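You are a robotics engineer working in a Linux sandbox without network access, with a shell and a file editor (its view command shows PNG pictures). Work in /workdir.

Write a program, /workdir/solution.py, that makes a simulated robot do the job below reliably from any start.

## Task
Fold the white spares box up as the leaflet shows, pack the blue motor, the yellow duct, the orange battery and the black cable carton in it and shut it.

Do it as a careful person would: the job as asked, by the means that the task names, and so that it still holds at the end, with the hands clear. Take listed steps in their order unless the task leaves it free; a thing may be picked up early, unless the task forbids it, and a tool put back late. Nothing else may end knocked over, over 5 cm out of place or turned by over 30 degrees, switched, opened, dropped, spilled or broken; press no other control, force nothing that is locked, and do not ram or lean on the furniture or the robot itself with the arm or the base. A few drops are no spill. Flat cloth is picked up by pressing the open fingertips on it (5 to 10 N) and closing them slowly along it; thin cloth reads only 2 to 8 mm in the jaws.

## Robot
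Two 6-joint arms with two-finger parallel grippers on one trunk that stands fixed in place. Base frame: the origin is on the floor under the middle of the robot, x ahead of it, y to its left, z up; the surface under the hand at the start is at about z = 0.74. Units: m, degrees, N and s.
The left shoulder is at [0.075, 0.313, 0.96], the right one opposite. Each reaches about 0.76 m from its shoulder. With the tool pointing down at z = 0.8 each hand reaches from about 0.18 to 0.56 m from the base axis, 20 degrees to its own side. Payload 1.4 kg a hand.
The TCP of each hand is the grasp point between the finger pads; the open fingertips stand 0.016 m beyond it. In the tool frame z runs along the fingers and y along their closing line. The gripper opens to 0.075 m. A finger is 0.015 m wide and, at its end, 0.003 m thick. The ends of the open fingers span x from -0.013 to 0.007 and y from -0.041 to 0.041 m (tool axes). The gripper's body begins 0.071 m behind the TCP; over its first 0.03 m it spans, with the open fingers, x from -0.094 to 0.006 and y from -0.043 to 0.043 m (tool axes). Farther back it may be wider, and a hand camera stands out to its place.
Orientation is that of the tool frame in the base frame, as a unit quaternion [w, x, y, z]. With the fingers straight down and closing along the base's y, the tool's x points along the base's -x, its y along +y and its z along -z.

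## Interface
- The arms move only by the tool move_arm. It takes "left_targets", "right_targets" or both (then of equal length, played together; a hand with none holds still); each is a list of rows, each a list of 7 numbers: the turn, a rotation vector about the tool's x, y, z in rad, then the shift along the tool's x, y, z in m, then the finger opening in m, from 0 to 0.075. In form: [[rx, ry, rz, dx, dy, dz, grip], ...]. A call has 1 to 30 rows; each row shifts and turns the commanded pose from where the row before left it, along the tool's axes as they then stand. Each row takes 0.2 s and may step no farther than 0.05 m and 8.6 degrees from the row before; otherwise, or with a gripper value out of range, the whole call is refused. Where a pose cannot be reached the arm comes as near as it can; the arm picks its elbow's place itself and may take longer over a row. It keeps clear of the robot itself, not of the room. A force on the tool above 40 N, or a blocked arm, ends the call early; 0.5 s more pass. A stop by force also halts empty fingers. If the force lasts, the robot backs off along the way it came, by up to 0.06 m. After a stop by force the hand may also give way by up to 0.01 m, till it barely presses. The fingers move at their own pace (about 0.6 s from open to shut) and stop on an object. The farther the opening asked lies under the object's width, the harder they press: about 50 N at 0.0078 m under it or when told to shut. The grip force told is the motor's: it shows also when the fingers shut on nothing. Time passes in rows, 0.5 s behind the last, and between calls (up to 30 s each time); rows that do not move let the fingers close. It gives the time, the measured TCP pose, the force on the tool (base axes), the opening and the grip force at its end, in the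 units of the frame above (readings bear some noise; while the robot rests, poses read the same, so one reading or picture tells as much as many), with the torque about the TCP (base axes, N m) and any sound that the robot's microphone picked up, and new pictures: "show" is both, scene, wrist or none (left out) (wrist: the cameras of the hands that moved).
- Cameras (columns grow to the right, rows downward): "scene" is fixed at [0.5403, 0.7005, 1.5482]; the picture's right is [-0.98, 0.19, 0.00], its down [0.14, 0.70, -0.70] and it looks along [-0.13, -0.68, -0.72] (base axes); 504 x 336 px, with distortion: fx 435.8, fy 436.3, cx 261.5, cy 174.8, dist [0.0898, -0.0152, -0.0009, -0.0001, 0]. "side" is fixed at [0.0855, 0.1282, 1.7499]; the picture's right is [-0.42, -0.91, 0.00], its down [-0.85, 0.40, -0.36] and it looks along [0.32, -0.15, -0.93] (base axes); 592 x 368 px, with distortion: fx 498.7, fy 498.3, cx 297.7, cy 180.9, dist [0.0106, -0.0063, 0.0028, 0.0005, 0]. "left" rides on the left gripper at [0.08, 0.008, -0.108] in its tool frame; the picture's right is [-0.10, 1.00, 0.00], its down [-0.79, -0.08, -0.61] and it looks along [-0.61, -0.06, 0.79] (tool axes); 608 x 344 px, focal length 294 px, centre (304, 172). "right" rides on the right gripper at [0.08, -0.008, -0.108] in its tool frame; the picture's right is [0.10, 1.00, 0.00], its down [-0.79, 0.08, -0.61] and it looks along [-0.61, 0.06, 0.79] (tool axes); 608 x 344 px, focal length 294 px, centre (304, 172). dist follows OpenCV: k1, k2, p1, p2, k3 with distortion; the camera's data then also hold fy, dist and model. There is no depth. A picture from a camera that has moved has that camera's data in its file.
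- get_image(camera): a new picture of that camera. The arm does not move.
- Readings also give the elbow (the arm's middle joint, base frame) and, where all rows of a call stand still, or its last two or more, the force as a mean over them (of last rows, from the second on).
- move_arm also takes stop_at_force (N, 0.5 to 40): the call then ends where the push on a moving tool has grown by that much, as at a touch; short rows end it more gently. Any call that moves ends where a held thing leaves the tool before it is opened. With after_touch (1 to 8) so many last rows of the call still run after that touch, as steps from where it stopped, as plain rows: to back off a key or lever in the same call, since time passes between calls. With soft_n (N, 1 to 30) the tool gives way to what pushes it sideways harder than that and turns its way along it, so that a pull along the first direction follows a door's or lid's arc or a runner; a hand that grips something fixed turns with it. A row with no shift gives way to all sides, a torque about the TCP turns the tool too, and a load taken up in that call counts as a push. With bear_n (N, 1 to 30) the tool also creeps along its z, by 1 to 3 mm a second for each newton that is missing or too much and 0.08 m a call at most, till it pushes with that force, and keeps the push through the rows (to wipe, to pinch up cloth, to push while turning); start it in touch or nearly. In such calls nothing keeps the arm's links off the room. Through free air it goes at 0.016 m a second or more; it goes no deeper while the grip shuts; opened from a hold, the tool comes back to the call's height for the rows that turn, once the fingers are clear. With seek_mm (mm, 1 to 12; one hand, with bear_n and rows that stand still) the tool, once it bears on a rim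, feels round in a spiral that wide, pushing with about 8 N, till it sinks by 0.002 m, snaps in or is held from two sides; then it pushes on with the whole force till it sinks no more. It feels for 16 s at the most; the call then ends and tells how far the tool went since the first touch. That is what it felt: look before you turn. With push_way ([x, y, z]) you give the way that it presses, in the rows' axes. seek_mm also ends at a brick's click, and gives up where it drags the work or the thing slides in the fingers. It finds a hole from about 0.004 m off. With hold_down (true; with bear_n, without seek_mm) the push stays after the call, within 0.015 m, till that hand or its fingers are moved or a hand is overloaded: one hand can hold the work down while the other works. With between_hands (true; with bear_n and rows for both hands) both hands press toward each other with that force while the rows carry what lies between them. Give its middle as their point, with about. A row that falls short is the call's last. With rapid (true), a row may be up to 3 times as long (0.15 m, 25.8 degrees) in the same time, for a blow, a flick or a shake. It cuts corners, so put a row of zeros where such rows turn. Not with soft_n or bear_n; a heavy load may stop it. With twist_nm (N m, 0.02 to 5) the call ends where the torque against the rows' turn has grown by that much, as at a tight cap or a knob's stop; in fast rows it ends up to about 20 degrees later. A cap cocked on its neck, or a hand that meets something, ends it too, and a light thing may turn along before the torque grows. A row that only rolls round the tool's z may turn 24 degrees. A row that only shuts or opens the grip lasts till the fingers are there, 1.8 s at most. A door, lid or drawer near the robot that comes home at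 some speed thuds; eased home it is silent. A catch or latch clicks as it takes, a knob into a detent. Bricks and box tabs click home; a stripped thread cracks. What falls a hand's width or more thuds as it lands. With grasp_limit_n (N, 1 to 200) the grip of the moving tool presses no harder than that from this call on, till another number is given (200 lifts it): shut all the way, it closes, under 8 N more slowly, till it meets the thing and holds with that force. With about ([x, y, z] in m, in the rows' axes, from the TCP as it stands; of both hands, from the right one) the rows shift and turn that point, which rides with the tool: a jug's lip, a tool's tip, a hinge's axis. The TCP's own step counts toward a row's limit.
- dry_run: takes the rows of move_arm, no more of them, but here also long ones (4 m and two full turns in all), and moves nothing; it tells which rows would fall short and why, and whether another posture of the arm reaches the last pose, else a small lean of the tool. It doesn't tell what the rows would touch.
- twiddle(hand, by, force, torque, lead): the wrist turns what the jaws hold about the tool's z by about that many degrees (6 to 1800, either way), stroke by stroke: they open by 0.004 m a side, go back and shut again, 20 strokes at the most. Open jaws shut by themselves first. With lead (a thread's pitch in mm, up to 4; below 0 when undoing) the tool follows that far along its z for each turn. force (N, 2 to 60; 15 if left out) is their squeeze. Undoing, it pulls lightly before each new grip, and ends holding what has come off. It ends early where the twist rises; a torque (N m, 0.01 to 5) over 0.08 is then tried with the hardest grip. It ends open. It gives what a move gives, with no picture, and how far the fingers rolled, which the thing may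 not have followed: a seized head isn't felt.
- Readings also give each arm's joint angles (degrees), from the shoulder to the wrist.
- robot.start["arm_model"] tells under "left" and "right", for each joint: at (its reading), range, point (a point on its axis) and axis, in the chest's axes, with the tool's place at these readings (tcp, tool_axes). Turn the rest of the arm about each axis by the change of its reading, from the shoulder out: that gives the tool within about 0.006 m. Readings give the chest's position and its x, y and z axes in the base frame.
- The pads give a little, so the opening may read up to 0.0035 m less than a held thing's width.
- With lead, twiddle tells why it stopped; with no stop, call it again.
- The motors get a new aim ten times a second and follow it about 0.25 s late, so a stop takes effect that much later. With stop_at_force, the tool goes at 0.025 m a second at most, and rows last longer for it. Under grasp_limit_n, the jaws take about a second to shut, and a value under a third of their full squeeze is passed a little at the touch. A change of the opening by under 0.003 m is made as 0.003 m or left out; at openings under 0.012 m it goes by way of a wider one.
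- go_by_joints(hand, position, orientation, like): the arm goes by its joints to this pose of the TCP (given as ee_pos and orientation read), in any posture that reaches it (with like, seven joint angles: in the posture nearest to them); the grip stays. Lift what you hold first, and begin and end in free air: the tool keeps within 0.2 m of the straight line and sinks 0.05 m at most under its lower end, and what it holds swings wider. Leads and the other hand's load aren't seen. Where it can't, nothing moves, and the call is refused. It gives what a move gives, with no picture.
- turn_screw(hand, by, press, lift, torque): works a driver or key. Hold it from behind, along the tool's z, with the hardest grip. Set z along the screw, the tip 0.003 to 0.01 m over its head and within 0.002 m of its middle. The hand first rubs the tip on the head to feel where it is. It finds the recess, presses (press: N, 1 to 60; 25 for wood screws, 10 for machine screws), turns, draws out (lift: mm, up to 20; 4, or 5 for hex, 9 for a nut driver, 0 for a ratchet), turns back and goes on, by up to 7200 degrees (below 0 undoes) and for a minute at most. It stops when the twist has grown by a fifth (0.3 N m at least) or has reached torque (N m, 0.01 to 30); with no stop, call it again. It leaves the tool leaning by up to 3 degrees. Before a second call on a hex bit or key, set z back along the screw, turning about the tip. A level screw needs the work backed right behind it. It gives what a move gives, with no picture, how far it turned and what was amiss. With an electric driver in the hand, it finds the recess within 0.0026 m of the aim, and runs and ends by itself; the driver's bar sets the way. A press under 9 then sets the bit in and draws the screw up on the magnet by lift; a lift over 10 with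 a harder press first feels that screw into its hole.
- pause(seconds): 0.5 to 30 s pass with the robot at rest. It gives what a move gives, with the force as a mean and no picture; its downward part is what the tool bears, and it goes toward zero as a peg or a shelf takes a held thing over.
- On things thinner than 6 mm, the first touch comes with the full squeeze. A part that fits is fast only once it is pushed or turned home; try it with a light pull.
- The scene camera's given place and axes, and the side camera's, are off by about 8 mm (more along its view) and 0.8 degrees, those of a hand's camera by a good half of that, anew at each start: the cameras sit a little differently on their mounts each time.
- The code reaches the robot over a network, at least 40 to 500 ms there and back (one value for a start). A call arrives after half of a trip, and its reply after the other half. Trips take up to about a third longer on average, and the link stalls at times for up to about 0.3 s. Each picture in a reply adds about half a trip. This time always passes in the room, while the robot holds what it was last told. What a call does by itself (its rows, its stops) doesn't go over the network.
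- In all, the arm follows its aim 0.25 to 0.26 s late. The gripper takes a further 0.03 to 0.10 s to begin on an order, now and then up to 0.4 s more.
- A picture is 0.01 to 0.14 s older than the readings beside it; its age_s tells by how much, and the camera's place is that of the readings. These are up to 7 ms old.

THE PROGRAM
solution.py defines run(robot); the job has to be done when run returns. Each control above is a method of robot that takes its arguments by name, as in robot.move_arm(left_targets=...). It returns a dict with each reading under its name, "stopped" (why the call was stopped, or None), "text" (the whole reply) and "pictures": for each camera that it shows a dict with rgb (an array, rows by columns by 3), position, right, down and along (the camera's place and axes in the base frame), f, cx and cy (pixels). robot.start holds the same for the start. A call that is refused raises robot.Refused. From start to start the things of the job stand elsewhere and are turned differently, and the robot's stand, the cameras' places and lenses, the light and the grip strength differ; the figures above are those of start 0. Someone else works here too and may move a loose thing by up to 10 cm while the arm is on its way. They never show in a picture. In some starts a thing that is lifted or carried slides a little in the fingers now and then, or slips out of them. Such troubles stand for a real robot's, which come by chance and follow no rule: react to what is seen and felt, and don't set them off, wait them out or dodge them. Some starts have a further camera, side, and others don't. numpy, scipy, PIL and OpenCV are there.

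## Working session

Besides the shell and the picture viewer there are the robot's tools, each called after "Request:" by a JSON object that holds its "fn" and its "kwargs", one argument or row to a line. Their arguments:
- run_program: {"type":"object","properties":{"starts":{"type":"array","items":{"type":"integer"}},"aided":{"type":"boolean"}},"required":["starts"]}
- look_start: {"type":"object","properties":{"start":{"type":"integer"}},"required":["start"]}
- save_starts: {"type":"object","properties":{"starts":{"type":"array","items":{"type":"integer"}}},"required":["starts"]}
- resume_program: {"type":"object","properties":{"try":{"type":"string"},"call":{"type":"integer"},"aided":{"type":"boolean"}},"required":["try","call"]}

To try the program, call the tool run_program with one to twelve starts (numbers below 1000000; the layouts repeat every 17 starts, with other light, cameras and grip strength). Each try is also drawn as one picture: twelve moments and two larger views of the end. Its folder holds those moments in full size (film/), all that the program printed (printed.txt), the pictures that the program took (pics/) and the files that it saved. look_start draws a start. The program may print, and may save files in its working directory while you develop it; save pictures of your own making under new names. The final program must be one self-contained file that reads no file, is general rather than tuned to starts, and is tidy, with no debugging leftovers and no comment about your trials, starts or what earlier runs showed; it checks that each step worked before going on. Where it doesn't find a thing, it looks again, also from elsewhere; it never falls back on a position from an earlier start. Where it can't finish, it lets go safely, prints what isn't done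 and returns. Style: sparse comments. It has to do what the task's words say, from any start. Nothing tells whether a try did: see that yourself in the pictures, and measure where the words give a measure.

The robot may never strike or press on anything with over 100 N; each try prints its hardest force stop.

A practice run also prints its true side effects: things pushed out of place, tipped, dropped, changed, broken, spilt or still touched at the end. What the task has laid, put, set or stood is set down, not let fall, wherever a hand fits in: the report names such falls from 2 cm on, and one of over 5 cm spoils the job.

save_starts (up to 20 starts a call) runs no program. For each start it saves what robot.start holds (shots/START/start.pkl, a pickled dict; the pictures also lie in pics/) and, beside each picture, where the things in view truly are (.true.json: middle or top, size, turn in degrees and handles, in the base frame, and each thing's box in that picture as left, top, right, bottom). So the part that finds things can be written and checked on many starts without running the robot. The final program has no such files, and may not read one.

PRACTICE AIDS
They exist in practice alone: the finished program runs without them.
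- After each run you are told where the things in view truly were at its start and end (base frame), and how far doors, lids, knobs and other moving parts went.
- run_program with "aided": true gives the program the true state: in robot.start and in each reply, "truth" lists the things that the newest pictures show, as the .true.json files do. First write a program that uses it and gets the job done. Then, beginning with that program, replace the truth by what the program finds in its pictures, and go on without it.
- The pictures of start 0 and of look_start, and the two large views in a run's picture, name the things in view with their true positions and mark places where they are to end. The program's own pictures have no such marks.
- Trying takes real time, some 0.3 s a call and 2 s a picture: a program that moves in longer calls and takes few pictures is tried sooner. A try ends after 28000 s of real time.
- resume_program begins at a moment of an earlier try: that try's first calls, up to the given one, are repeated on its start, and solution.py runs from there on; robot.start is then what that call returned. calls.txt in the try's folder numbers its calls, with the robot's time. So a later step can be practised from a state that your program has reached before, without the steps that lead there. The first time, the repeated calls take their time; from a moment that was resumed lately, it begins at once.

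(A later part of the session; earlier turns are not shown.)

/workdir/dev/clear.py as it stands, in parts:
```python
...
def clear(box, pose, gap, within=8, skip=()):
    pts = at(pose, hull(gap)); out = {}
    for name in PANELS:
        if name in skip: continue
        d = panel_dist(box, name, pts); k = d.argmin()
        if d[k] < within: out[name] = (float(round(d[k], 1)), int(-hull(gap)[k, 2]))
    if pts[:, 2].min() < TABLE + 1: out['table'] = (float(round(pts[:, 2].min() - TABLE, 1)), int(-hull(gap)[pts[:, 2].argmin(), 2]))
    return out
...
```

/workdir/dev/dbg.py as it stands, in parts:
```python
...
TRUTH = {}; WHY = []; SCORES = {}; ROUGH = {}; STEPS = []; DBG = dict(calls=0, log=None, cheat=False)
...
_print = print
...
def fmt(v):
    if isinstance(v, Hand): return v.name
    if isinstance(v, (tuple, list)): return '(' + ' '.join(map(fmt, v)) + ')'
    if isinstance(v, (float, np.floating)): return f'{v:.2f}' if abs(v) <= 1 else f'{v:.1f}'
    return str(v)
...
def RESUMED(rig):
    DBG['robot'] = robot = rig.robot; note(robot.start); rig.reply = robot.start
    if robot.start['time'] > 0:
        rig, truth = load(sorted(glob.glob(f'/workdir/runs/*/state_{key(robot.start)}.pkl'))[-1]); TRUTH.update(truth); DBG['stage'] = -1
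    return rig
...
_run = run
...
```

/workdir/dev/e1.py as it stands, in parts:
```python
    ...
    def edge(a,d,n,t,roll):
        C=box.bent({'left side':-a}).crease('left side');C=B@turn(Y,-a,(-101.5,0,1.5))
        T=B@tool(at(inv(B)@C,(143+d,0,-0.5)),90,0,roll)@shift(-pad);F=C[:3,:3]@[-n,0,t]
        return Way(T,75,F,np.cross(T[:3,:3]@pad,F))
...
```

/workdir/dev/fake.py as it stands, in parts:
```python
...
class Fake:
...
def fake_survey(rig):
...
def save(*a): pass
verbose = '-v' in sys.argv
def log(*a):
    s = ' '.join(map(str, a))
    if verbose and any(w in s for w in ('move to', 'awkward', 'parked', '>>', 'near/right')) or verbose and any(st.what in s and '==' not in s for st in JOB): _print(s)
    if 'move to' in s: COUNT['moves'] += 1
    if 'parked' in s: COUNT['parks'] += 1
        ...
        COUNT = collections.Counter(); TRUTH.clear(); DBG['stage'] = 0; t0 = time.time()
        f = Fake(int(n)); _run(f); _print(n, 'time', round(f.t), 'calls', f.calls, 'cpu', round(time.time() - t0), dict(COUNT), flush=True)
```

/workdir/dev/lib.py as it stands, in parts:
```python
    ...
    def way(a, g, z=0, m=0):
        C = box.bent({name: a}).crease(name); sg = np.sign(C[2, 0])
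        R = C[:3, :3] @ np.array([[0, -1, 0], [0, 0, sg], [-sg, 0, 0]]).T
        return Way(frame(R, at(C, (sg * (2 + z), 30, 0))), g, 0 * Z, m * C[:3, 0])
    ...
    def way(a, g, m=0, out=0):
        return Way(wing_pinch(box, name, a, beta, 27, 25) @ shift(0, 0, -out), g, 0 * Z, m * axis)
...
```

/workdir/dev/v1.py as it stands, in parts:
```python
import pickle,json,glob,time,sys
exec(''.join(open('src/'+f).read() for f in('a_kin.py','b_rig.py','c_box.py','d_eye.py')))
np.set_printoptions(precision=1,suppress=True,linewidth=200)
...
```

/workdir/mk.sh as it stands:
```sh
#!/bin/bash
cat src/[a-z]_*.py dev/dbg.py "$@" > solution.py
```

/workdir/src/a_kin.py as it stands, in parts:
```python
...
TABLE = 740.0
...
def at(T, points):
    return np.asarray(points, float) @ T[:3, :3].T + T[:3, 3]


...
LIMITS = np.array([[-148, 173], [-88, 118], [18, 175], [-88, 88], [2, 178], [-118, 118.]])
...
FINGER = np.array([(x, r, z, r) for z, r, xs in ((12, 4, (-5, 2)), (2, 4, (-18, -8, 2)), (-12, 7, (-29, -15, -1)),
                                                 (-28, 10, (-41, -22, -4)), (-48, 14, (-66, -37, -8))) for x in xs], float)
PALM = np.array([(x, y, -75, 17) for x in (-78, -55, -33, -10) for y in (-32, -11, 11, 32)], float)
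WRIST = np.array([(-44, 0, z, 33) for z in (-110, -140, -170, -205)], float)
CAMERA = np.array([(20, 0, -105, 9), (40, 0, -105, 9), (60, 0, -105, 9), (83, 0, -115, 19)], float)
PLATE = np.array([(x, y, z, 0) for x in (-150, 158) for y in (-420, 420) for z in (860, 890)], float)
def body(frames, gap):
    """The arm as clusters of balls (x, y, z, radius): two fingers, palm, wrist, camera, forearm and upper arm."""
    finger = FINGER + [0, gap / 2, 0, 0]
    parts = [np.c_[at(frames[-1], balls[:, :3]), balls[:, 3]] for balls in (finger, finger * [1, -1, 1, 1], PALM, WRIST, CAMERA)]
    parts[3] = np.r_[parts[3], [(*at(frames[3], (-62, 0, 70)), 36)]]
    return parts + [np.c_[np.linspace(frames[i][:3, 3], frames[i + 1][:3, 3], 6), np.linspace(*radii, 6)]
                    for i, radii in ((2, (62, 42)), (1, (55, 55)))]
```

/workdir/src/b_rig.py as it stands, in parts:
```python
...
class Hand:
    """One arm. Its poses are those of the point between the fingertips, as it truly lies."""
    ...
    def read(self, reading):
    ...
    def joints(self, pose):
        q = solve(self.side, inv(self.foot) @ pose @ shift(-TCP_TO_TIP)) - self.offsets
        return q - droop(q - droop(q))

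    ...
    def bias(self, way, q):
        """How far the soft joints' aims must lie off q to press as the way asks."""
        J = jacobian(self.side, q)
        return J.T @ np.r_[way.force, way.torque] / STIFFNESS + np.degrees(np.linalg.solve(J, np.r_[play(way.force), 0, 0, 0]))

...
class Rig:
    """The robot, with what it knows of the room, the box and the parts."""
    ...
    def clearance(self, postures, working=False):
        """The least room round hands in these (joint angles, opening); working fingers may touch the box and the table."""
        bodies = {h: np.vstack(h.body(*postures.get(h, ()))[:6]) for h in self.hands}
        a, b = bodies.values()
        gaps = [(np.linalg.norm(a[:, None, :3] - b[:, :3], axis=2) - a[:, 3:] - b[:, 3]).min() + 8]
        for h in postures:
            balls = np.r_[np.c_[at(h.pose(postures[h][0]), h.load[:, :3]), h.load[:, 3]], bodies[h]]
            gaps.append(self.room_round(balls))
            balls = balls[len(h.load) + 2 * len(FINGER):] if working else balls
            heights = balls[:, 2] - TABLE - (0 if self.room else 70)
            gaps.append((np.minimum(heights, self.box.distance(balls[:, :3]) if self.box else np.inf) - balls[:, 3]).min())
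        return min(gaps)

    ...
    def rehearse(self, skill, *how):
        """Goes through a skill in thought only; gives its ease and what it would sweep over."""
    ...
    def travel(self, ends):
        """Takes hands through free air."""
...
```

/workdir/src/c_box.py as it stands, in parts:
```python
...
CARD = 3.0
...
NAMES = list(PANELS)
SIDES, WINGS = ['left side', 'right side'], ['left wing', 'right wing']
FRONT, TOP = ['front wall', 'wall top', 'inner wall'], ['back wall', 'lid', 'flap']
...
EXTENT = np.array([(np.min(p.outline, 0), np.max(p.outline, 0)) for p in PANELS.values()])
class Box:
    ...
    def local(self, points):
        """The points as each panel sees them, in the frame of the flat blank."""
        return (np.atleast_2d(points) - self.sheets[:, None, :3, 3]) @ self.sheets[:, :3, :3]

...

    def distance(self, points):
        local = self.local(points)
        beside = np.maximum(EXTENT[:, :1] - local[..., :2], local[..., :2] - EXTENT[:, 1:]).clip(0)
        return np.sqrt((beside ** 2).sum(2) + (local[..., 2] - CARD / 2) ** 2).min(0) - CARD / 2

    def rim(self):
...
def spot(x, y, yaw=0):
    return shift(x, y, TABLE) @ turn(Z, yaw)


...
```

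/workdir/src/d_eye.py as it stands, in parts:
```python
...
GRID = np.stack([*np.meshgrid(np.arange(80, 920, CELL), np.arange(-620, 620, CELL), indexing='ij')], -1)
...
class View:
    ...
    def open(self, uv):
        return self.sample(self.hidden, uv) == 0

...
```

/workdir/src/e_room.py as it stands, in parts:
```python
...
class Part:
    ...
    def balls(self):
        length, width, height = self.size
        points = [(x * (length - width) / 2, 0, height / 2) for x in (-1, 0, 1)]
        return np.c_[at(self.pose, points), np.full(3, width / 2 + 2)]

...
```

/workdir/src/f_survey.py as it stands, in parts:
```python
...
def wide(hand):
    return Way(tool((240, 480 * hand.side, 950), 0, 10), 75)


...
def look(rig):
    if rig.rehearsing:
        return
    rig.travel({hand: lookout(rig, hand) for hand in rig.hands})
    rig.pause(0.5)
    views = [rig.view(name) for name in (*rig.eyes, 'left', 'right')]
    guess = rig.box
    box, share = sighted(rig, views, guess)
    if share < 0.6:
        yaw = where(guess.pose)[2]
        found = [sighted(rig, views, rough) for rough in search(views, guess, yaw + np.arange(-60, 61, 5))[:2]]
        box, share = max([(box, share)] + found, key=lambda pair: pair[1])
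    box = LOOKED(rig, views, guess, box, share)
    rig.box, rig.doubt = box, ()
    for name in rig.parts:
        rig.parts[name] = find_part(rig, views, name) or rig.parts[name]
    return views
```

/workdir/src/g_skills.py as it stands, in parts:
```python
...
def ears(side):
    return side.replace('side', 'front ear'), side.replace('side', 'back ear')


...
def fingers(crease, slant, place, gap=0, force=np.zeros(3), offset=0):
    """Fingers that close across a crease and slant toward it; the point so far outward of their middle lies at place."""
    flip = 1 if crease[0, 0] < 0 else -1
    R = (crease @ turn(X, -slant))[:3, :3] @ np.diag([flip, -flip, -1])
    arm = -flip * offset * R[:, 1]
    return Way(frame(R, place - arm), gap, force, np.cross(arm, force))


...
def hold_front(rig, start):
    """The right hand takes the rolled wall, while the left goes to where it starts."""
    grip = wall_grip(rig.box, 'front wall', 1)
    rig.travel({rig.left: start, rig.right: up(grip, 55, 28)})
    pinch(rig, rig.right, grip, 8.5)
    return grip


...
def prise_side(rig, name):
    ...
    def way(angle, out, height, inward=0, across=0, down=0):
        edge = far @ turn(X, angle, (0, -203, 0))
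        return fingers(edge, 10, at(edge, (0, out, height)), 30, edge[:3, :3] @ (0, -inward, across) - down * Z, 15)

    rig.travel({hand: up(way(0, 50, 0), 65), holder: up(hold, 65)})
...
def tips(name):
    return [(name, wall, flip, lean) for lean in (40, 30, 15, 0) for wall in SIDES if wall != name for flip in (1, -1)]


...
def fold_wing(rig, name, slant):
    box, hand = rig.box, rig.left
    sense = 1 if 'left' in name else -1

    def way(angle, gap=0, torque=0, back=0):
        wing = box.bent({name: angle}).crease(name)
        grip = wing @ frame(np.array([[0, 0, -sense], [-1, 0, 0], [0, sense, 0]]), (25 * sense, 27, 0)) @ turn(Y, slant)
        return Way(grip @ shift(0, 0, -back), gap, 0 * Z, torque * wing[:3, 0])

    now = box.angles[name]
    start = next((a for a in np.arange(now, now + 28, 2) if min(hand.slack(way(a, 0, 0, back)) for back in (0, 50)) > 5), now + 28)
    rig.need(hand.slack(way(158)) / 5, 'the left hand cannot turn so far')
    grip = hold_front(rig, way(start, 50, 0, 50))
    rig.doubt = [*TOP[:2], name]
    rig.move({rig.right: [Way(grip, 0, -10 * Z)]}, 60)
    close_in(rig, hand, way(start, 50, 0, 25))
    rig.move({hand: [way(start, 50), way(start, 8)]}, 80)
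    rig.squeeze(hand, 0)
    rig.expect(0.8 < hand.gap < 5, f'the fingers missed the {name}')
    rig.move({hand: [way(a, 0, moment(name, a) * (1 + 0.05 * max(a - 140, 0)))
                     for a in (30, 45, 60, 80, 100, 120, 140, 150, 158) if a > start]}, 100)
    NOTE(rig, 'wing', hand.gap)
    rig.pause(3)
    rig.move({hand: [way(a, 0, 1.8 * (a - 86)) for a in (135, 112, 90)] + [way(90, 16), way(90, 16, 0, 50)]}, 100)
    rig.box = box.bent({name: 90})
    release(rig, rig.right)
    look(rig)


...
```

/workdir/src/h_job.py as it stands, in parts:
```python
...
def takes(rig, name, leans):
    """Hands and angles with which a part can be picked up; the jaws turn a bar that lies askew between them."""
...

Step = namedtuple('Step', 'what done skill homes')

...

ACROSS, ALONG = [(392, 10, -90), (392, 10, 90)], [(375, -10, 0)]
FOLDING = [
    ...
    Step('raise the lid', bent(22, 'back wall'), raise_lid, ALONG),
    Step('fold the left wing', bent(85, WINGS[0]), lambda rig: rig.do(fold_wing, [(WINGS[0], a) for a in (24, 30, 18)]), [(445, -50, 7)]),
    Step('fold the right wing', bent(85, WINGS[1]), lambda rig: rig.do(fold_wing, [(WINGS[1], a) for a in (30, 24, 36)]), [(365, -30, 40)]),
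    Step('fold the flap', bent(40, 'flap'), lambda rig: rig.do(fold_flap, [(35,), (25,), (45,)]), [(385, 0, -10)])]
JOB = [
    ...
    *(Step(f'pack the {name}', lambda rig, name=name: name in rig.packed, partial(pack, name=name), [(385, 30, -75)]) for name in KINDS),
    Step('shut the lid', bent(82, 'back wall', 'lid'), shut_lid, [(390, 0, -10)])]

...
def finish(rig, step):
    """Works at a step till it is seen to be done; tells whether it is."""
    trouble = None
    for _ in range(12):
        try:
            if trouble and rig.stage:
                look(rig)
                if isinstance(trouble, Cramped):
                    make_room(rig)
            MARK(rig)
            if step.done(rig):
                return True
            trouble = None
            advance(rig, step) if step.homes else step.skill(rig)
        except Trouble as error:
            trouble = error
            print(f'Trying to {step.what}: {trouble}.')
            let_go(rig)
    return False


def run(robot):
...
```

```bash
cd /workdir; cat > dev/feas.py <<'EOF'
import sys, inspect
argv = sys.argv[1:]; sys.argv = sys.argv[:1]
exec(open('/workdir/dev/fake.py').read().split("if __name__")[0])
COUNT = collections.Counter()
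class Empty:
    apart = np.full(GRID.shape[:2], 500.); bare = np.ones(GRID.shape[:2], bool); near = 100; right = -600
    def bears(s, p, spare=8): return (p[..., 0] > s.near + spare) & (p[..., 1] > s.right + spare)
    def distance(s, p): return np.full(len(p), 500.)
def fresh(n=13):
    f = Fake(n); rig = RESUMED(Rig(f)); fake_survey(rig); rig.room = Empty(); rig.parts = {}
    for h in rig.hands: h.goal = wide(h); h.q = h.aim = h.motors = h.joints(h.goal.pose)
    return rig
LAST = {}
_need = Rig.need
def need(self, ease, what):
    if ease < LAST.get('ease', 9):
        fr = [f for f in inspect.stack(0)[1:7] if f.function not in ('move', 'imagine', 'travel', 'close_in', 'lift', 'work', 'press', 'hold_front', 'pinch', 'release', 'haul')]
        LAST.update(ease=ease, what=f'{what[:18]}@{fr[0].function}:{fr[0].lineno}')
    _need(self, ease, what)
S0 = {}
S1 = dict(zip(SIDES, (9, 9)))
S2 = dict.fromkeys(SIDES, 91) | dict.fromkeys(ears(SIDES[0]) + ears(SIDES[1]), -38)
S3 = S2 | dict.fromkeys(ears(SIDES[0]) + ears(SIDES[1]), 84)
S4 = S3 | {'front wall': 12}
S5 = S3 | dict(zip(FRONT, (89.4, 82, 97)))
S6 = S5 | {'back wall': 45, 'lid': 11}
S7 = S6 | {WINGS[0]: 90}
S8 = S7 | {WINGS[1]: 90}
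S9 = S8 | {'back wall': 34, 'lid': 8, 'flap': 52}
def chart(rig, state, skill, ways, xs, ys, yaws, why=True):
    whys = collections.Counter()
    Rig.need = need if why else _need
    _print('      ' + '   '.join(f'yaw {a:<4d}'.ljust(2 * len(ys)) for a in yaws), ' ys', list(ys))
    for x in xs:
        row = []
        for a in yaws:
            cells = ''
            for y in ys:
                best, bw = -9, None
                for how in ways:
                    rig.box = Box(spot(x, y, a), state); LAST.clear()
                    e = rig.rehearse(skill, *how)[0]
                    if e + 1e-3 * LAST.get('ease', 0) > best: best, bw = e + 1e-3 * LAST.get('ease', 0), LAST.get('what')
                    if e >= 1: break
                cells += ' .' if best < 0.1 else ' #' if best > 0.95 else ' %d' % int(best * 10)
                if best < 0.95: whys[bw] += 1
            row.append(cells)
        _print('%4d' % x, '   '.join(row))
    _print('   ', whys.most_common(5))
EOF
cat > dev/f1.py <<'EOF'
exec(open('/workdir/dev/feas.py').read())
rig=fresh(); xs=range(290,480,30); ys=range(-80,81,40)
_print('tip front'); chart(rig,S3,tip_box,tips('front wall'),xs,ys,(-30,-15,0,15,30))
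_print('roll'); chart(rig,S4,roll_front,[()],xs,ys,(-30,-15,0,15,30))
_print('raise lid'); chart(rig,S5,raise_lid,[()],xs,ys,(-30,-15,0,15,30))
_print('shut'); chart(rig,S9,shut_lid,[()],xs,ys,(-30,-15,0,15,30))
EOF
cat > dev/f2.py <<'EOF'
exec(open('/workdir/dev/feas.py').read())
rig=fresh(); xs=range(290,480,30); ys=range(-80,81,40)
_print('sides'); chart(rig,S0,fold_sides,[()],xs,ys,(-120,-105,-90,-75,-60))
_print('ears L'); chart(rig,S2,fold_ears,[(SIDES[0],)],xs,ys,(-120,-105,-90,-75,-60))
_print('lwing'); chart(rig,S6,fold_wing,[(WINGS[0], a) for a in (24, 30, 18)],xs,ys,(-20,-5,10,25,40))
_print('rwing'); chart(rig,S7,fold_wing,[(WINGS[1], a) for a in (30, 24, 36)],xs,ys,(10,25,40,55,70))
_print('flap'); chart(rig,S8,fold_flap,[(35,), (25,), (45,)],xs,ys,(-40,-25,-10,5,20))
EOF
export OMP_NUM_THREADS=1 OPENBLAS_NUM_THREADS=1; (time python dev/f1.py) > /tmp/f1.txt 2>&1 & (time python dev/f2.py) > /tmp/f2.txt 2>&1; wait; cat /tmp/f1.txt /tmp/f2.txt
```

```text
tip front
      yaw -30      yaw -15      yaw 0        yaw 15       yaw 30      ys [-80, -40, 0, 40, 80]
 290  . . . . .    . . . . .    . . 2 2 2    . . . . .    . . . . .
 320  . . . . .    . . . . .    8 8 8 # #    . . . . .    . . . . .
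 350  . . . . .    # # # # #    # 9 # # #    . 5 5 # #    . . . 4 4
 380  # # # # #    # # # # #    7 7 8 # #    . . . 2 #    . . . . #
 410  # # # # #    # # # # #    . 5 7 # #    . . . . 2    . . . . .
 440  # # # # #    # # # # #    . 4 6 # #    . . . . .    . . . . .
 470  # # # # #    . # # # #    . . 5 # #    . . . . .    . . . . .
    [('an arm would come @tip_box:1324', 37), ('the box would touc@stand:1225', 19), ('the left hand cann@tip_box:1324', 15), ('an arm would come @tip_box:1322', 14), ('an arm would come @tip_box:1320', 14)]
roll
      yaw -30      yaw -15      yaw 0        yaw 15       yaw 30      ys [-80, -40, 0, 40, 80]
 290  . . . . .    . . . . .    . . . . .    . . . . .    . . . . .
 320  . . . . .    . . . . .    # # # # 8    8 8 8 8 8    . . . . .
 350  . . . . .    # 8 5 2 .    # # # # #    # # # # #    # # # # #
 380  3 . . . .    # # 6 4 .    # # # # #    # # # # #    2 8 # # 8
 410  4 . . . .    # # 8 5 3    # # # # #    # # # # .    . . . . .
 440  . 2 . . .    # # 9 6 4    # # # # .    # # # . .    . . . . .
 470  . . . . .    # # # 8 .    # # # . .    . . . . .    . . . . .
    [('an arm would come @roll_front:1452', 31), ('an arm would come @roll_front:1439', 25), ('the right hand can@roll_front:1437', 22), ('an arm would come @roll_front:1437', 20), ('the right hand can@roll_front:1443', 6)]
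raise lid
      yaw -30      yaw -15      yaw 0        yaw 15       yaw 30      ys [-80, -40, 0, 40, 80]
 290  . . . . .    3 . . . .    # # 6 3 .    . . . . .    . . . . .
 320  . . . . .    5 . . . .    # # 8 5 2    . . . . .    . . . . .
 350  . . . . .    7 3 . . .    # # # 7 4    2 2 2 2 2    . . . . .
 380  . . . . .    8 4 . . .    # # # 9 6    # # # # #    . . . . .
 410  . . . . .    # 6 . . .    # # # # 8    # # # # .    . . . . .
 440  . . . . .    . . . . .    # # # # .    # # # . .    # # # . .
 470  . . . . .    . . . . .    # # # . .    # # . . .    # . . . .
    [('the left hand cann@raise_lid:1505', 46), ('an arm would come @raise_lid:1512', 37), ('an arm would come @raise_lid:1505', 30), ('the right hand can@raise_lid:1505', 16), ('an arm would come @raise_lid:1508', 5)]
shut
      yaw -30      yaw -15      yaw 0        yaw 15       yaw 30      ys [-80, -40, 0, 40, 80]
 290  . . . . .    . . . . .    # # # # #    . . . . .    . . . . .
 320  . . . . .    6 6 6 6 6    # # # # #    5 5 5 5 5    . . . . .
 350  . . . . .    # # # # #    # # # # #    # # # # #    3 3 3 3 3
 380  . . . . .    # # # # 6    # # # # #    # # # # #    7 7 7 7 7
 410  . . . . .    . # # 2 .    # # # # #    # # # # #    . . . . .
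 440  . . . . .    . . . . .    . # # # #    # # # # #    . . . . .
 470  . . . . .    . . . . .    . . # # #    . # # # .    . . . . .
    [('the left hand cann@shut_lid:1596', 40), ('an arm would come @shut_lid:1598', 27), ('the right hand can@shut_lid:1596', 15), ('an arm would come @shut_lid:1602', 10), ('an arm would come @shut_lid:1596', 5)]

real	0m26.988s
user	0m26.739s
sys	0m0.164s
sides
      yaw -120     yaw -105     yaw -90      yaw -75      yaw -60     ys [-80, -40, 0, 40, 80]
 290  . . . . .    . . . . .    . . 8 . .    . . . . .    . . . . .
 320  . . . . .    . 2 3 . .    . . 8 . .    . . 3 2 .    . . . . .
 350  . . . . .    . . . . .    . . 3 . .    . . . . .    . . . . .
 380  . . . . .    . . . . .    . . . . .    . . . . .    . . . . .
 410  . . . . .    . . . . .    . . . . .    . . . . .    . . . . .
 440  . . . . .    . . . . .    . . . . .    . . . . .    . . . . .
 470  . . . . .    . . . . .    . . . . .    . . . . .    . . . . .
    [('the right hand can@prise_side:1306', 79), ('the left hand cann@prise_side:1306', 39), ('an arm would come @prise_side:1301', 15), ('an arm would come @prise_side:1300', 15), ('the right hand can@prise_side:1298', 11)]
ears L
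      yaw -120     yaw -105     yaw -90      yaw -75      yaw -60     ys [-80, -40, 0, 40, 80]
 290  . . . . .    . . . . .    . . . . .    . . . . .    . . . . .
 320  . . . . .    5 5 . . .    . . . . .    . . . . .    . . . . .
 350  . . . . .    . . . . .    6 6 6 7 6    . . . . .    . . . . .
 380  . . . . .    . . . . .    . # # # .    # # # # #    . . . . .
 410  . . . . .    . . . . .    . . # 5 .    . # # # #    . . 2 7 .
 440  . . . . .    . . . . .    . . . . .    . . # # #    . . . . .
 470  . . . . .    . . . . .    . . . . .    . . . . .    . . . . .
    [('the left hand cann@fold_ears:1401', 70), ('an arm would come @fold_ears:1401', 41), ('the right hand can@fold_ears:1401', 10), ('the left hand cann@fold_ears:1409', 9), ('an arm would come @fold_ears:1405', 7)]
lwing
      yaw -20      yaw -5       yaw 10       yaw 25       yaw 40      ys [-80, -40, 0, 40, 80]
 290  . . . . .    . . . . .    . . . . .    . . . . .    . . . . .
 320  . . . . .    . . . . .    . . . . .    . . . . .    . . . . .
 350  . . . . .    . . . . .    . . . . .    . . . . .    . . . . .
 380  . . . . .    . . . . .    . . . . .    . . . . .    . . . . .
 410  . . . . .    . . . . .    . . . . .    . . . . .    . . . . .
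 440  . . . . .    . . . . .    . . . . .    . . . . .    . . . . .
 470  . . . . .    . . . . .    . . . . .    . . . . .    . . . . .
    [('an arm would come @fold_wing:1533', 95), ('the left hand cann@fold_wing:1532', 25), ('the right hand can@fold_wing:1533', 20), ('the left hand cann@fold_wing:1533', 16), ('an arm would come @fold_wing:1540', 11)]
rwing
      yaw 10       yaw 25       yaw 40       yaw 55       yaw 70      ys [-80, -40, 0, 40, 80]
 290  . . . . .    . . . . .    . . . . .    . . . . .    . . . . .
 320  . . . . .    . . . . .    . . . . .    . . . . .    . . . . .
 350  . . . . .    . . . . .    . . . . .    . . . . .    . . . . .
 380  . . . . .    . . . . .    . . . . .    . . . . .    . . . . .
 410  . . . . .    . . . . .    . . . . .    . . . . .    . . . . .
 440  . . . . .    . . . . .    . . . . .    . . . . .    . . . . .
 470  . . . . .    . . . . .    . . . . .    . . . . .    . . . . .
    [('an arm would come @fold_wing:1540', 84), ('the left hand cann@fold_wing:1533', 36), ('the right hand can@fold_wing:1533', 34), ('the left hand cann@fold_wing:1532', 12), ('an arm would come @fold_wing:1533', 9)]
flap
      yaw -40      yaw -25      yaw -10      yaw 5        yaw 20      ys [-80, -40, 0, 40, 80]
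 290  2 2 2 2 2    2 2 2 2 2    . . . . .    . . . . .    . . . . .
 320  2 2 2 2 2    2 2 2 2 2    2 2 2 2 2    . . . . .    . . . . .
 350  2 2 2 2 2    2 2 2 2 2    2 2 2 2 2    . . . 2 2    . . . . .
 380  2 2 2 2 2    2 2 2 2 2    2 2 2 2 2    . . . 2 2    . . . . .
 410  2 2 2 2 2    2 2 2 2 2    2 2 2 2 2    . . 2 2 2    . . . . .
 440  2 2 2 2 2    2 2 2 2 2    2 2 2 2 2    . 2 2 2 .    . . . . .
 470  2 2 2 2 2    2 3 4 4 .    2 2 2 2 .    . 2 2 . .    . . . . .
    [('an arm would come @fold_flap:1567', 139), ('the right hand can@fold_flap:1560', 11), ('an arm would come @fold_flap:1564', 10), ('the left hand cann@fold_flap:1567', 10), ('an arm would come @fold_flap:1563', 4)]

real	0m34.178s
user	0m33.691s
sys	0m0.207s
```

```bash
cd /workdir; cat >> dev/feas.py <<'EOF'
CL = ['fingerA']*len(FINGER)+['fingerB']*len(FINGER)+['palm']*len(PALM)+['wrist']*(len(WRIST)+1)+['camera']*len(CAMERA)+['fore']*6
def detail(rig, state, place, skill, how, below=12):
    rig.box = Box(spot(*place), state); out = {}
    def line(): return next(f'{f.function}:{f.lineno}' for f in inspect.stack(0)[2:9] if f.function not in ('move', 'imagine', 'travel', 'close_in', 'lift', 'work', 'press', 'hold_front', 'pinch', 'release', 'haul', 'clearance', 'slack', '<genexpr>', '<lambda>'))
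    def rec(k, v, extra=''):
        if v < below:
            k = (line(), k)
            if v < out.get(k, (99,))[0]: out[k] = (round(v, 1), extra)
    _cl, _sl = Rig.clearance, Hand.slack
    def cl(self, postures, working=False):
        B = {h: np.vstack(h.body(*postures.get(h, ()))[:6]) for h in self.hands}; a, b = B.values()
        D = np.linalg.norm(a[:, None, :3] - b[:, :3], axis=2) - a[:, 3:] - b[:, 3] + 8; i, j = np.unravel_index(D.argmin(), D.shape); rec('hands', D.min(), (CL[i], CL[j]))
        for h in postures:
            P = B[h]; n = 2 * len(FINGER)
            d = np.linalg.norm(np.maximum(PLATE[0, :3] - P[:, :3], P[:, :3] - PLATE[-1, :3]).clip(0), axis=1) - P[:, 3]; rec(h.name + ' plate', d.min(), CL[d.argmin()])
            d = (P[:, 2] - TABLE - P[:, 3])[n:]; rec(h.name + ' table', d.min(), CL[n + d.argmin()])
            d = (self.box.distance(P[:, :3]) - P[:, 3])[n:]; k = d.argmin()
            L = self.box.local(P[n + k, :3]); bs = np.maximum(EXTENT[:, :1] - L[..., :2], L[..., :2] - EXTENT[:, 1:]).clip(0)
            rec(h.name + ' box', d.min(), (CL[n + k], NAMES[((bs ** 2).sum(2) + L[..., 2] ** 2).argmin()]))
        return _cl(self, postures, working)
    def sl(h, way):
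        v = _sl(h, way); q = h.joints(way.pose); qb = q + h.bias(way, q)
        rec(h.name + ' joints', v * 3, (q.round(), (qb - q).round())); return v
    Rig.clearance, Hand.slack, Rig.need = cl, sl, lambda *a: None
    rig.rehearse(skill, *how)
    Rig.clearance, Hand.slack, Rig.need = _cl, _sl, _need
    _print(skill.__name__, place, fmt(how))
    for k, v in out.items(): _print('   ', *k, *v)
EOF
cat > dev/f3.py <<'EOF'
exec(open('/workdir/dev/feas.py').read())
rig=fresh()
detail(rig,S0,(365,34,-98),prise_side,(SIDES[0],))
detail(rig,S0,(392,10,-90),prise_side,(SIDES[1],))
detail(rig,S1,(392,10,-90),raise_side,(SIDES[1],))
detail(rig,S6,(445,-50,7),fold_wing,(WINGS[0],24))
detail(rig,S7,(365,-30,40),fold_wing,(WINGS[1],30))
detail(rig,S8,(385,0,-10),fold_flap,(35,))
EOF
python dev/f3.py; sed -n '47,75p;294,346p' dev/lib.py
```

```text
prise_side (365, 34, -98) (left side)
    sl:72 right joints -29.8 (array([ 42.,  57.,  45.,  98., 105.,  53.]), array([0., 0., 0., 0., 0., 0.]))
prise_side (392, 10, -90) (right side)
    sl:72 left joints -10.1 (array([ 37.,  54.,  50.,  91., 109.,  39.]), array([0., 0., 0., 0., 0., 0.]))
raise_side (392, 10, -90) (right side)
fold_wing (445, -50, 7) (left wing 24)
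    sl:72 left joints 11.4 (array([  52.,   -2.,  160.,  -20.,   95., -114.]), array([0., 0., 0., 0., 0., 0.]))
    cl:64 left plate 0.7 palm
    cl:68 left box -8.0 ('palm', 'flap')
fold_wing (365, -30, 40) (right wing 30)
    cl:68 left box -10.9 ('palm', 'flap')
fold_flap (385, 0, -10) (35)
    cl:68 left box 3.3 ('camera', 'left wing')
def prise(rig, h, C, s, reach, pivot, top, N, across, slant=10, g=30, follow=1.0, step=10):
    """Lifts the edge at reach in frame C about a hinge at pivot."""
    B = lambda a: C @ turn(X, a, (0, pivot, 0))
    def f(a, r, z, **k):
        for more in range(60):
            way = finger(B(a), s, r, z, slant + more + (1 - follow) * a, g, **k)
            if margin(h.joints(way.pose)) > 3: break
        return way
    now = lambda: at(inv(C), h.touch((0, -s * h.gap / 2, 0)))
    rig.move({h: [f(0, reach + 8, 6)]}, 160); rig.settle(h, within=1.5)
    rig.move({h: [f(0, reach + 8, -1.5), f(0, reach + 7, -1.5, down=5)]}, 25)
    z0 = now()[2]
    work(rig, h, [f(0, reach, z0, inward=N + 1, down=2)], 20)
    print('edge', now(), round(z0, 1), h.push(), brief())
    for a in list(range(step, top, step)) + [top]:
        work(rig, h, [f(b, reach, z0, inward=N, across=across) for b in (a - step / 2, a)], 60)
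        print('  lift', a, at(inv(B(a)) @ C, now()), h.push(), h.q, brief())
    work(rig, h, [f(b, reach, z0, inward=N * 0.7) for b in np.linspace(top, 5, 4)[1:]] + [f(3, reach + 12, z0)], 100)
    print('lifted', brief())
    return z0

def crack_side(rig, h, holder, sg, slant):
    box = true_box(); near = 'right side' if sg > 0 else 'left side'
    C = box.bent({near: 0}).crease(near); T = box.pose @ tool((-122 * sg, 0, 3), 90, 0, -15 * sg)
    travel(rig, {h: up(finger(C, sg, 50, 0, slant, 30), 70), holder: up(T, 70, 0)})
    press(rig, holder, T, 20, go=False)
    prise(rig, h, C, sg, 41.5, -203, 35, 3.5, 0.5, slant)
    lift(rig, h, holder)

def wing_frame(box, name, a):
    """x toward the flap, y out along the wing, z = x cross y."""
    C = box.bent({name: a}).crease(name)
    return C if name[0] == 'l' else C @ np.diag([-1, 1, -1, 1])

def wing_pinch(box, name, a, beta, r=25, u=28):
    return wing_frame(box, name, a) @ frame(np.array([[0, 0, -1], [-1, 0, 0], [0, 1, 0]]), (u, r, 0)) @ turn(Y, beta)

def flap_pinch(box, bw, lid, fl, lean=0, r=14, along=0):
    C = box.bent({'back wall': bw, 'lid': lid, 'flap': fl}).crease('flap')
    return C @ frame(np.array([[-1, 0, 0], [0, 0, -1], [0, -1, 0]]), (along, r, 0)) @ turn(Y, -lean)

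def click(rig, h):
    box = true_box(); T = box.pose @ tool((0, -55, 6))
    squeeze(rig, h, 0, 12)
    rig.move({h: [Way(T, 0, -14 * Z)]}, 40)
    rig.move({h: [Way(T, 0, -3 * Z)]}, 100)
    squeeze(rig, h, 24, 200); lift(rig, h, dz=60); print('clicked', brief())

def place(rig, holder, target):
    A, B = holder.goal.pose, front_grip(Box(target))
    rig.move({holder: [Way(A), Way(blend(A, B, 0.5)), Way(B)]}, 120); rig.settle(holder, within=1.5)
    rig.move({holder: [Way(B, 0, -10 * Z)]}, 60); HOLD[holder] = holder.goal
    pretend(pose=target); print('placed', brief())

def fold_wing(rig, h, name, lid, beta=30, to=158, hold=3):
    box = true_box().bent(lid); sg = 1 if name[0] == 'l' else -1
    axis = wing_frame(box, name, 0)[:3, 0] * sg
    def way(a, g, m=0, out=0):
        return Way(wing_pinch(box, name, a, beta, 27, 25) @ shift(0, 0, -out), g, 0 * Z, m * axis)
    a0 = next(a for a in range(0, 30, 2) if min(margin(h.joints(way(a, 0, 0, o).pose)) for o in (0, 50)) > 3)
    travel(rig, {h: way(a0, 50, 0, 50)}, 150)
    rig.move({h: [way(a0, 50, 0, 25)]}, 200); rig.settle(h, within=1.5)
    rig.move({h: [way(a0, 50), way(a0, 0), way(a0, 0)]}, 80); print('wing gap', h.gap, brief(()))
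    for aa in ((30, 45, 60, 80), (100, 120), (140,), (150,), (to,)):
        rig.move({h: [way(a, 0, moment(name, a) * (1 + 0.05 * max(a - 140, 0))) for a in aa]}, 100); print(aa[-1], round(h.gap, 1), h.push(), brief(('LS','RS','LF','RF','LB','RB','FW','WT','IW')))
    rig.take(rig.robot.pause(seconds=hold))
    rig.move({h: [way(a, 0, (a - 86) * 1.8) for a in np.linspace(to, 90, 4)[1:]] + [way(90, 16), way(90, 16, 0, 50)]}, 100); print('wing done', brief(('LS','RS','LF','RF','LB','RB','FW','WT','IW')))

def fold_flap(rig, h, lid, to=112, lean=35):
    box = true_box(); bw, ld = lid['back wall'], lid['lid']
    def way(fl, g, m=0, out=0):
        t = np.interp(fl, [0, 70], [0, 1])
        return Way(flap_pinch(box, bw - 10 * t, ld - 10 * t, fl, lean) @ shift(0, 0, -out), g, 0 * Z, m * box.pose[:3, 0])
    say = lambda w: print(w, round(h.gap, 1), h.push(), brief(('LS','RS','LF','RF','LB','RB','FW','WT','IW')))
    travel(rig, {h: way(0, 50, 0, 50)}, 150)
    rig.move({h: [way(0, 50, 0, 30)]}, 200); rig.settle(h, within=1.5)
    rig.move({h: [way(0, 50), way(0, 0), way(0, 0)]}, 80); say('flap gap')
    for aa in ((20, 40, 60), (80, 100), (to,)):
        rig.move({h: [way(a, 0, moment('flap', a)) for a in aa]}, 100); say(aa[-1])
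    rig.move({h: [way(a, 0, (a - 56) * 4) for a in np.linspace(to, 58, 4)[1:]] + [way(58, 40), way(58, 40, 0, 50)]}, 100); say('flap done')

def release(rig, h):
```

```bash
cd /workdir; cat > dev/sub.py <<'EOF'
def sub(f,a,b,n=1):
    f='/workdir/src/'+f if '/' not in f else f
    s=open(f).read(); assert a in s,(f,a); open(f,'w').write(s.replace(a,b) if n==0 else s.replace(a,b,n))
EOF
python - <<'EOF'
exec(open('dev/sub.py').read())
g='g_skills.py'
sub(g,'''        return fingers(edge, 10, at(edge, (0, out, height)), 30, edge[:3, :3] @ (0, -inward, across) - down * Z, 15)
''','''        for slant in range(10, 50, 2):
            way = fingers(edge, slant, at(edge, (0, out, height)), 30, edge[:3, :3] @ (0, -inward, across) - down * Z, 15)
            if hand.joints(way.pose)[3] < LIMITS[3, 1] - 6:
                return way
        return way
''')
sub('c_box.py','''    def distance(self, points):
        local = self.local(points)
        beside = np.maximum(EXTENT[:, :1] - local[..., :2], local[..., :2] - EXTENT[:, 1:]).clip(0)
        return np.sqrt((beside ** 2).sum(2) + (local[..., 2] - CARD / 2) ** 2).min(0) - CARD / 2
''','''    def distance(self, points, without=()):
        local = self.local(points)
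        beside = np.maximum(EXTENT[:, :1] - local[..., :2], local[..., :2] - EXTENT[:, 1:]).clip(0)
        squares = (beside ** 2).sum(2) + (local[..., 2] - CARD / 2) ** 2
        return np.sqrt(squares[[name not in without for name in NAMES]].min(0)) - CARD / 2
''')
sub('b_rig.py','''            gaps.append((np.minimum(heights, self.box.distance(balls[:, :3]) if self.box else np.inf) - balls[:, 3]).min())
''','''            if self.box:
                heights = np.minimum(heights, self.box.distance(balls[:, :3], self.doubt if working else ()))
            gaps.append((heights - balls[:, 3]).min())
''')
sub(g,"rig.doubt = [*TOP[:2], name]","rig.doubt = [*TOP, name]")
sub(g,'''    grip = hold_front(rig, way(start, 50, 0, 50))
    rig.doubt = TOP
''','''    grip = hold_front(rig, way(start, 50, 0, 50))
    rig.doubt = TOP + WINGS
''')
sub('f_survey.py','''    if rig.rehearsing:
        return
    rig.travel({hand: lookout''','''    if rig.rehearsing:
        rig.doubt = ()
        return
    rig.travel({hand: lookout''')
EOF
./mk.sh
cat > dev/f1.py <<'EOF'
exec(open('/workdir/dev/feas.py').read())
rig=fresh(); xs=range(290,480,30); ys=range(-80,81,40)
_print('sides'); chart(rig,S0,fold_sides,[()],xs,ys,(-120,-105,-90,-75,-60))
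_print('raise R'); chart(rig,S1,raise_side,[(SIDES[1],)],xs,ys,(-120,-105,-90,-75,-60))
EOF
cat > dev/f2.py <<'EOF'
exec(open('/workdir/dev/feas.py').read())
rig=fresh(); xs=range(320,510,30); ys=range(-100,61,40)
_print('lwing'); chart(rig,S6,fold_wing,[(WINGS[0], a) for a in (24, 30, 18)],xs,ys,(-15,-5,5,15,25))
_print('rwing'); chart(rig,S7,fold_wing,[(WINGS[1], a) for a in (30, 24, 36)],xs,ys,(10,20,30,40,50))
_print('flap'); chart(rig,S8,fold_flap,[(35,), (25,), (45,)],xs,ys,(-40,-25,-10,5,20))
EOF
export OMP_NUM_THREADS=1 OPENBLAS_NUM_THREADS=1; (time python dev/f1.py) > /tmp/f1.txt 2>&1 & (time python dev/f2.py) > /tmp/f2.txt 2>&1; wait; cat /tmp/f1.txt /tmp/f2.txt | grep -v '^user\|^sys\|^$'
```

```text
sides
      yaw -120     yaw -105     yaw -90      yaw -75      yaw -60     ys [-80, -40, 0, 40, 80]
 290  . . . . .    . . . . .    8 8 8 8 8    . . . . .    . . . . .
 320  . . . . .    3 3 3 3 3    8 8 8 8 8    3 3 3 3 3    . . . . .
 350  . . . . .    8 8 8 8 8    8 8 8 8 8    8 8 8 8 8    . . . . .
 380  . 8 8 8 8    8 8 8 8 8    8 8 8 8 8    8 8 8 8 8    8 8 8 8 .
 410  . . . . .    8 8 8 8 8    8 8 8 8 8    8 8 8 8 8    . . . . .
 440  . . . . .    . . 8 8 8    8 8 8 8 8    8 8 8 . .    . . . . .
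 470  . . . . .    . . . . 4    . 8 8 8 .    4 . . . .    . . . . .
    [('an arm would come @raise_side:1361', 69), ('an arm would come @raise_side:1362', 20), ('an arm would come @prise_side:1309', 15), ('an arm would come @prise_side:1308', 15), ('the right hand can@prise_side:1306', 11)]
raise R
      yaw -120     yaw -105     yaw -90      yaw -75      yaw -60     ys [-80, -40, 0, 40, 80]
 290  . . . . .    . . . . .    # # # # #    . . . . .    . . . . .
 320  . . . . .    3 3 3 3 3    # # # # #    # # # # #    # # # # #
 350  . . . . .    # # # # #    # # # # #    # # # # #    # # # # #
 380  # # # # #    # # # # #    # # # # #    # # # # #    # # # # #
 410  . # # # #    # # # # #    # # # # #    # # # # #    . . . . .
 440  . . 4 # #    # # # # #    # # # # #    # # # # .    . . . . .
 470  . . . . .    . . # # #    # # # # .    6 # # . .    . . . . .
    [('an arm would come @raise_side:1362', 25), ('the right hand can@raise_side:1359', 17), ('an arm would come @raise_side:1361', 10), ('the left hand cann@raise_side:1359', 9), ('the right hand can@raise_side:1369', 3)]
real	0m37.067s
lwing
      yaw -15      yaw -5       yaw 5        yaw 15       yaw 25      ys [-100, -60, -20, 20, 60]
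 320  . . . . .    . . . . .    . . . . .    . . . . .    . . . . .
 350  . . . . .    . . . . .    . . . . .    . . . . .    . . . . .
 380  # 3 . . .    . . . . .    . . . . .    . . . . .    . . . . .
 410  . . . . .    # # # 6 .    . . . . 2    . . . . .    . . . . .
 440  . . . . .    # # # . .    # # # # .    . . . . .    . . . . .
 470  . . . . .    # 7 . . .    # # # . .    # # # . .    . . . . .
 500  . . . . .    . . . . .    # # . . .    # . . . .    . . . . .
    [('an arm would come @fold_wing:1541', 79), ('the left hand cann@fold_wing:1540', 28), ('the right hand can@fold_wing:1541', 22), ('the left hand cann@fold_wing:1541', 16), ('an arm would come @fold_wing:1544', 7)]
rwing
      yaw 10       yaw 20       yaw 30       yaw 40       yaw 50      ys [-100, -60, -20, 20, 60]
 320  . . . . .    # # # # #    # # # # #    # # # # #    6 6 7 8 8
 350  . . . . .    # # # # 3    # # # # #    # # # # #    # # # # #
 380  . . . . .    # # . . .    # # # # #    # # # # #    # # # # .
 410  . . . . .    . . . . .    # # # # .    # # # # .    # # # . .
 440  . . . . .    . . . . .    # # # . .    # # # . .    # # . . .
 470  . . . . .    . . . . .    . . . . .    # . . . .    # . . . .
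 500  . . . . .    . . . . .    . . . . .    . . . . .    . . . . .
    [('the left hand cann@fold_wing:1541', 60), ('the right hand can@fold_wing:1541', 27), ('the left hand cann@fold_wing:1540', 11), ('an arm would come @fold_wing:1548', 4), ('an arm would come @fold_wing:1552', 1)]
flap
      yaw -40      yaw -25      yaw -10      yaw 5        yaw 20      ys [-100, -60, -20, 20, 60]
 320  # # # # #    # # # # #    3 5 9 # #    . . . . .    . . . . .
 350  # # # # #    # # # # #    7 # # # #    . . . . 4    . . . . .
 380  # # # # #    # # # # #    # # # # #    . . . 3 8    . . . . .
 410  # # # # #    # # # # #    # # # # #    . . 2 7 #    . . . . .
 440  # # # # #    # # # # #    # # # # #    . 2 6 # .    . . . . .
 470  # # # # #    # # # # #    # # # # .    . 5 # . .    . . . . .
 500  # # # # #    # # # # .    # # # . .    4 9 . . .    . . . . .
    [('an arm would come @fold_flap:1575', 32), ('the right hand can@fold_flap:1568', 18), ('an arm would come @fold_flap:1572', 12), ('the left hand cann@fold_flap:1575', 11), ('the left hand cann@fold_flap:1572', 1)]
real	0m17.828s
```

```bash
cd /workdir; python - <<'EOF'
exec(open('dev/sub.py').read())
h='h_job.py'
sub(h,"[(375, -10, 0)]","[(390, -10, 0)]")
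sub(h,"[(445, -50, 7)]","[(436, -55, 0)]")
sub(h,"[(365, -30, 40)]","[(365, -30, 32)]")
sub(h,"[(385, 0, -10)]","[(380, 0, -15)]")
sub(h,"[(390, 0, -10)]","[(380, 0, -3)]")
sub(h,"for _ in range(12):","for _ in range(TRIES):")
sub(h,"Step = namedtuple(","TRIES = 12\nStep = namedtuple(")
sub('dev/fake.py',"verbose = '-v' in sys.argv","""verbose = '-v' in sys.argv
_let_go = let_go
def let_go(rig):
    _let_go(rig)
    if COUNT['troubles'] > 2: raise SystemExit""")
sub('dev/fake.py',"f = Fake(int(n)); _run(f);","f = Fake(int(n)); run(f);")
EOF
./mk.sh; export OMP_NUM_THREADS=1 OPENBLAS_NUM_THREADS=1; timeout 550 python -m cProfile -o /tmp/prof dev/fake.py -v 13; python -c "
import pstats; pstats.Stats('/tmp/prof').sort_stats('cumtime').print_stats(32)" | cut -c1-130 | tail -36
```

```text
  box [365.  34. -98.] off [0. 0. 0.] near/right 228 -308 {}
  0 awkward (yellow duct orange battery black cable carton)
  16.3 parked yellow duct [416.  260.   -6.4]
  35.2 parked orange battery [ 400. -252.    8.]
  35.2 move to [348.  10. -80.] shove (120 10)
  51.2 raise the sides 0.81
  155.8 move to [370.  10. -90.] swing (left left side -1 15)
  170.6 fold in the ears of the left side 1
  223.8 fold in the ears of the right side 1
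  277.0 move to [368. -66. -20.] swing (right left side -1 15)
  294.0 roll in the front wall 0.47
  358.6 move to [346. -38.  10.] swing (left front wall 1 15)
  374.0 raise the lid 0.99
  403.5 move to [436. -55.   0.] swing (right front wall 1 15)
  418.9 fold the left wing 1
  455.2 move to [365. -30.  32.] swing (right front wall 1 15)
  470.6 fold the right wing 1
  502.1 move to [380.   0. -15.] swing (left front wall 1 15)
  518.1 fold the flap 1
>> Trying to pack the black cable carton: there is no room to pack the black cable carton.
      [('the left hand cannot reach so far', 150), ('the right hand cannot reach so far', 124), ('an arm would come too near something', 20), ('there is no room to carry', 5)]
  546.7 awkward (black cable carton)
>> Trying to pack the black cable carton: there is no room to pack the black cable carton.
      [('the left hand cannot reach so far', 150), ('the right hand cannot reach so far', 124), ('an arm would come too near something', 20), ('there is no room to carry', 5)]
  550.5 awkward (black cable carton)
>> Trying to pack the black cable carton: there is no room to pack the black cable carton.
      [('the left hand cannot reach so far', 150), ('the right hand cannot reach so far', 124), ('an arm would come too near something', 20), ('there is no room to carry', 5)]
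>> debug stop
13 time 550 calls 263 cpu 65 {'parks': 2, 'moves': 7, 'troubles': 3}

   ncalls  tottime  percall  cumtime  percall filename:lineno(function)
    883/1    0.021    0.000   65.337   65.337 {built-in method builtins.exec}
        1    0.000    0.000   65.337   65.337 dev/fake.py:1(<module>)
        1    0.000    0.000   64.666   64.666 /workdir/solution.py:1964(run)
        1    0.000    0.000   64.666   64.666 /workdir/solution.py:1867(run)
       11    0.001    0.000   64.664    5.879 /workdir/solution.py:1846(finish)
       24    0.004    0.000   62.353    2.598 /workdir/solution.py:1762(advance)
38982/1935    0.194    0.000   57.924    0.030 /workdir/solution.py:433(rehearse)
      852    0.003    0.000   54.996    0.065 /workdir/solution.py:460(do)
 4561/128    0.060    0.000   54.186    0.423 /workdir/solution.py:448(choose)
     1011    0.004    0.000   51.946    0.051 /workdir/solution.py:1764(there)
    12636    0.573    0.000   36.592    0.003 /workdir/solution.py:353(move)
    21535    0.115    0.000   33.106    0.002 /workdir/solution.py:426(imagine)
    22869    1.395    0.000   32.493    0.001 /workdir/solution.py:393(clearance)
       73    0.001    0.000   23.501    0.322 /workdir/solution.py:1496(fold_front)
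        3    0.024    0.008   19.263    6.421 /workdir/solution.py:1795(make_room)
      621    0.025    0.000   18.871    0.030 /workdir/solution.py:1697(takes)
    36553    0.199    0.000   18.587    0.001 /workdir/solution.py:1652(pick)
      594    0.007    0.000   18.093    0.030 /workdir/solution.py:1711(pack)
      594    0.001    0.000   18.055    0.030 /workdir/solution.py:1715(<genexpr>)
  1043291   12.273    0.000   17.553    0.000 /workdir/solution.py:41(turn)
        3    0.000    0.000   17.151    5.717 /workdir/solution.py:1787(fold_in_thought)
    45759    0.440    0.000   16.390    0.000 /workdir/solution.py:223(body)
    91386    3.045    0.000   15.577    0.000 /workdir/solution.py:108(links)
     1146    0.042    0.000   15.315    0.013 /workdir/solution.py:1321(tip_box)
    38208    0.100    0.000   14.625    0.000 /workdir/solution.py:487(travel)
       33    0.001    0.000   11.688    0.354 /workdir/solution.py:1377(fold_sides)
      592    0.019    0.000    9.068    0.015 /workdir/solution.py:1190(work)
   100595    0.537    0.000    8.964    0.000 /workdir/solution.py:227(joints)
      126    0.009    0.000    7.966    0.063 /workdir/solution.py:1431(roll_front)
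    45759    0.840    0.000    7.832    0.000 /workdir/solution.py:157(body)
      873    0.022    0.000    7.416    0.008 /workdir/solution.py:1266(haul)
    35877    0.169    0.000    6.708    0.000 /workdir/solution.py:216(pose)
```

```bash
cd /workdir; cat > dev/f3.py <<'EOF'
exec(open('/workdir/dev/feas.py').read())
import collections
def real(n):
    TRUTH.clear(); f = Fake(n); rig = RESUMED(Rig(f)); fake_survey(rig)
    for h in rig.hands: h.goal = wide(h); h.q = h.aim = h.motors = h.joints(h.goal.pose)
    return rig
for n in range(17):
    rig=real(n); out=[]
    for name in rig.parts:
        WHY.clear(); t=next(takes(rig,name,(10,0,20,30,40,48)),None)
        out.append(name.split()[-1]+':'+(f'{t[1].name[0]}{t[2]:.0f}/{t[3]}/{rig.rehearse(pick,*t)[0]:.1f}' if t else str([(k[:14],v) for k,v in collections.Counter(WHY).most_common(4)])))
    _print(n,*out)
EOF
python dev/f3.py
```

```text
0 motor:l1/10/1.0 duct:l-4/10/1.0 battery:r60/10/1.0 carton:r102/10/1.0
1 motor:l2/10/1.0 duct:l-1/10/1.0 battery:r-33/10/1.0 carton:r-25/10/1.0
2 motor:l-8/40/1.0 duct:l-4/10/1.0 battery:r-27/10/1.0 carton:[('the left hand ', 60), ('an arm would c', 30), ('the right hand', 30)]
3 motor:l53/10/1.0 duct:l12/10/1.0 battery:r64/10/1.0 carton:r-7/40/1.0
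4 motor:l-15/10/1.0 duct:l-18/10/1.0 battery:r-79/10/1.0 carton:r57/30/1.0
5 motor:l3/10/1.0 duct:l49/10/1.0 battery:[('an arm would c', 63), ('the left hand ', 34), ('the right hand', 23)] carton:r-20/10/1.0
6 motor:l-9/10/1.0 duct:l-26/10/1.0 battery:r-59/10/1.0 carton:r-95/10/1.0
7 motor:l-9/10/1.0 duct:l10/20/1.0 battery:r-37/30/1.0 carton:r-13/10/1.0
8 motor:l-15/10/1.0 duct:l6/10/1.0 battery:r112/10/0.9 carton:r-58/10/1.0
9 motor:l-1/10/1.0 duct:l73/10/0.6 battery:r79/10/1.0 carton:r-107/10/0.6
10 motor:l-32/10/1.0 duct:l-11/10/1.0 battery:r-67/10/1.0 carton:r-60/10/1.0
11 motor:l-35/10/1.0 duct:l-23/10/1.0 battery:r-28/10/1.0 carton:r45/10/1.0
12 motor:l35/10/1.0 duct:l6/10/1.0 battery:r-21/10/0.7 carton:r-49/10/1.0
13 motor:l8/10/1.0 duct:l-10/10/1.0 battery:r81/10/1.0 carton:[('the left hand ', 60), ('the right hand', 41), ('an arm would c', 19)]
14 motor:l-16/10/1.0 duct:l-3/10/1.0 battery:r21/10/1.0 carton:r11/10/0.9
15 motor:l-50/10/1.0 duct:l-15/10/1.0 battery:[('the left hand ', 57), ('an arm would c', 45), ('the right hand', 18)] carton:r42/20/1.0
16 motor:l90/10/1.0 duct:l-41/30/0.3 battery:r32/10/1.0 carton:r71/10/1.0
```

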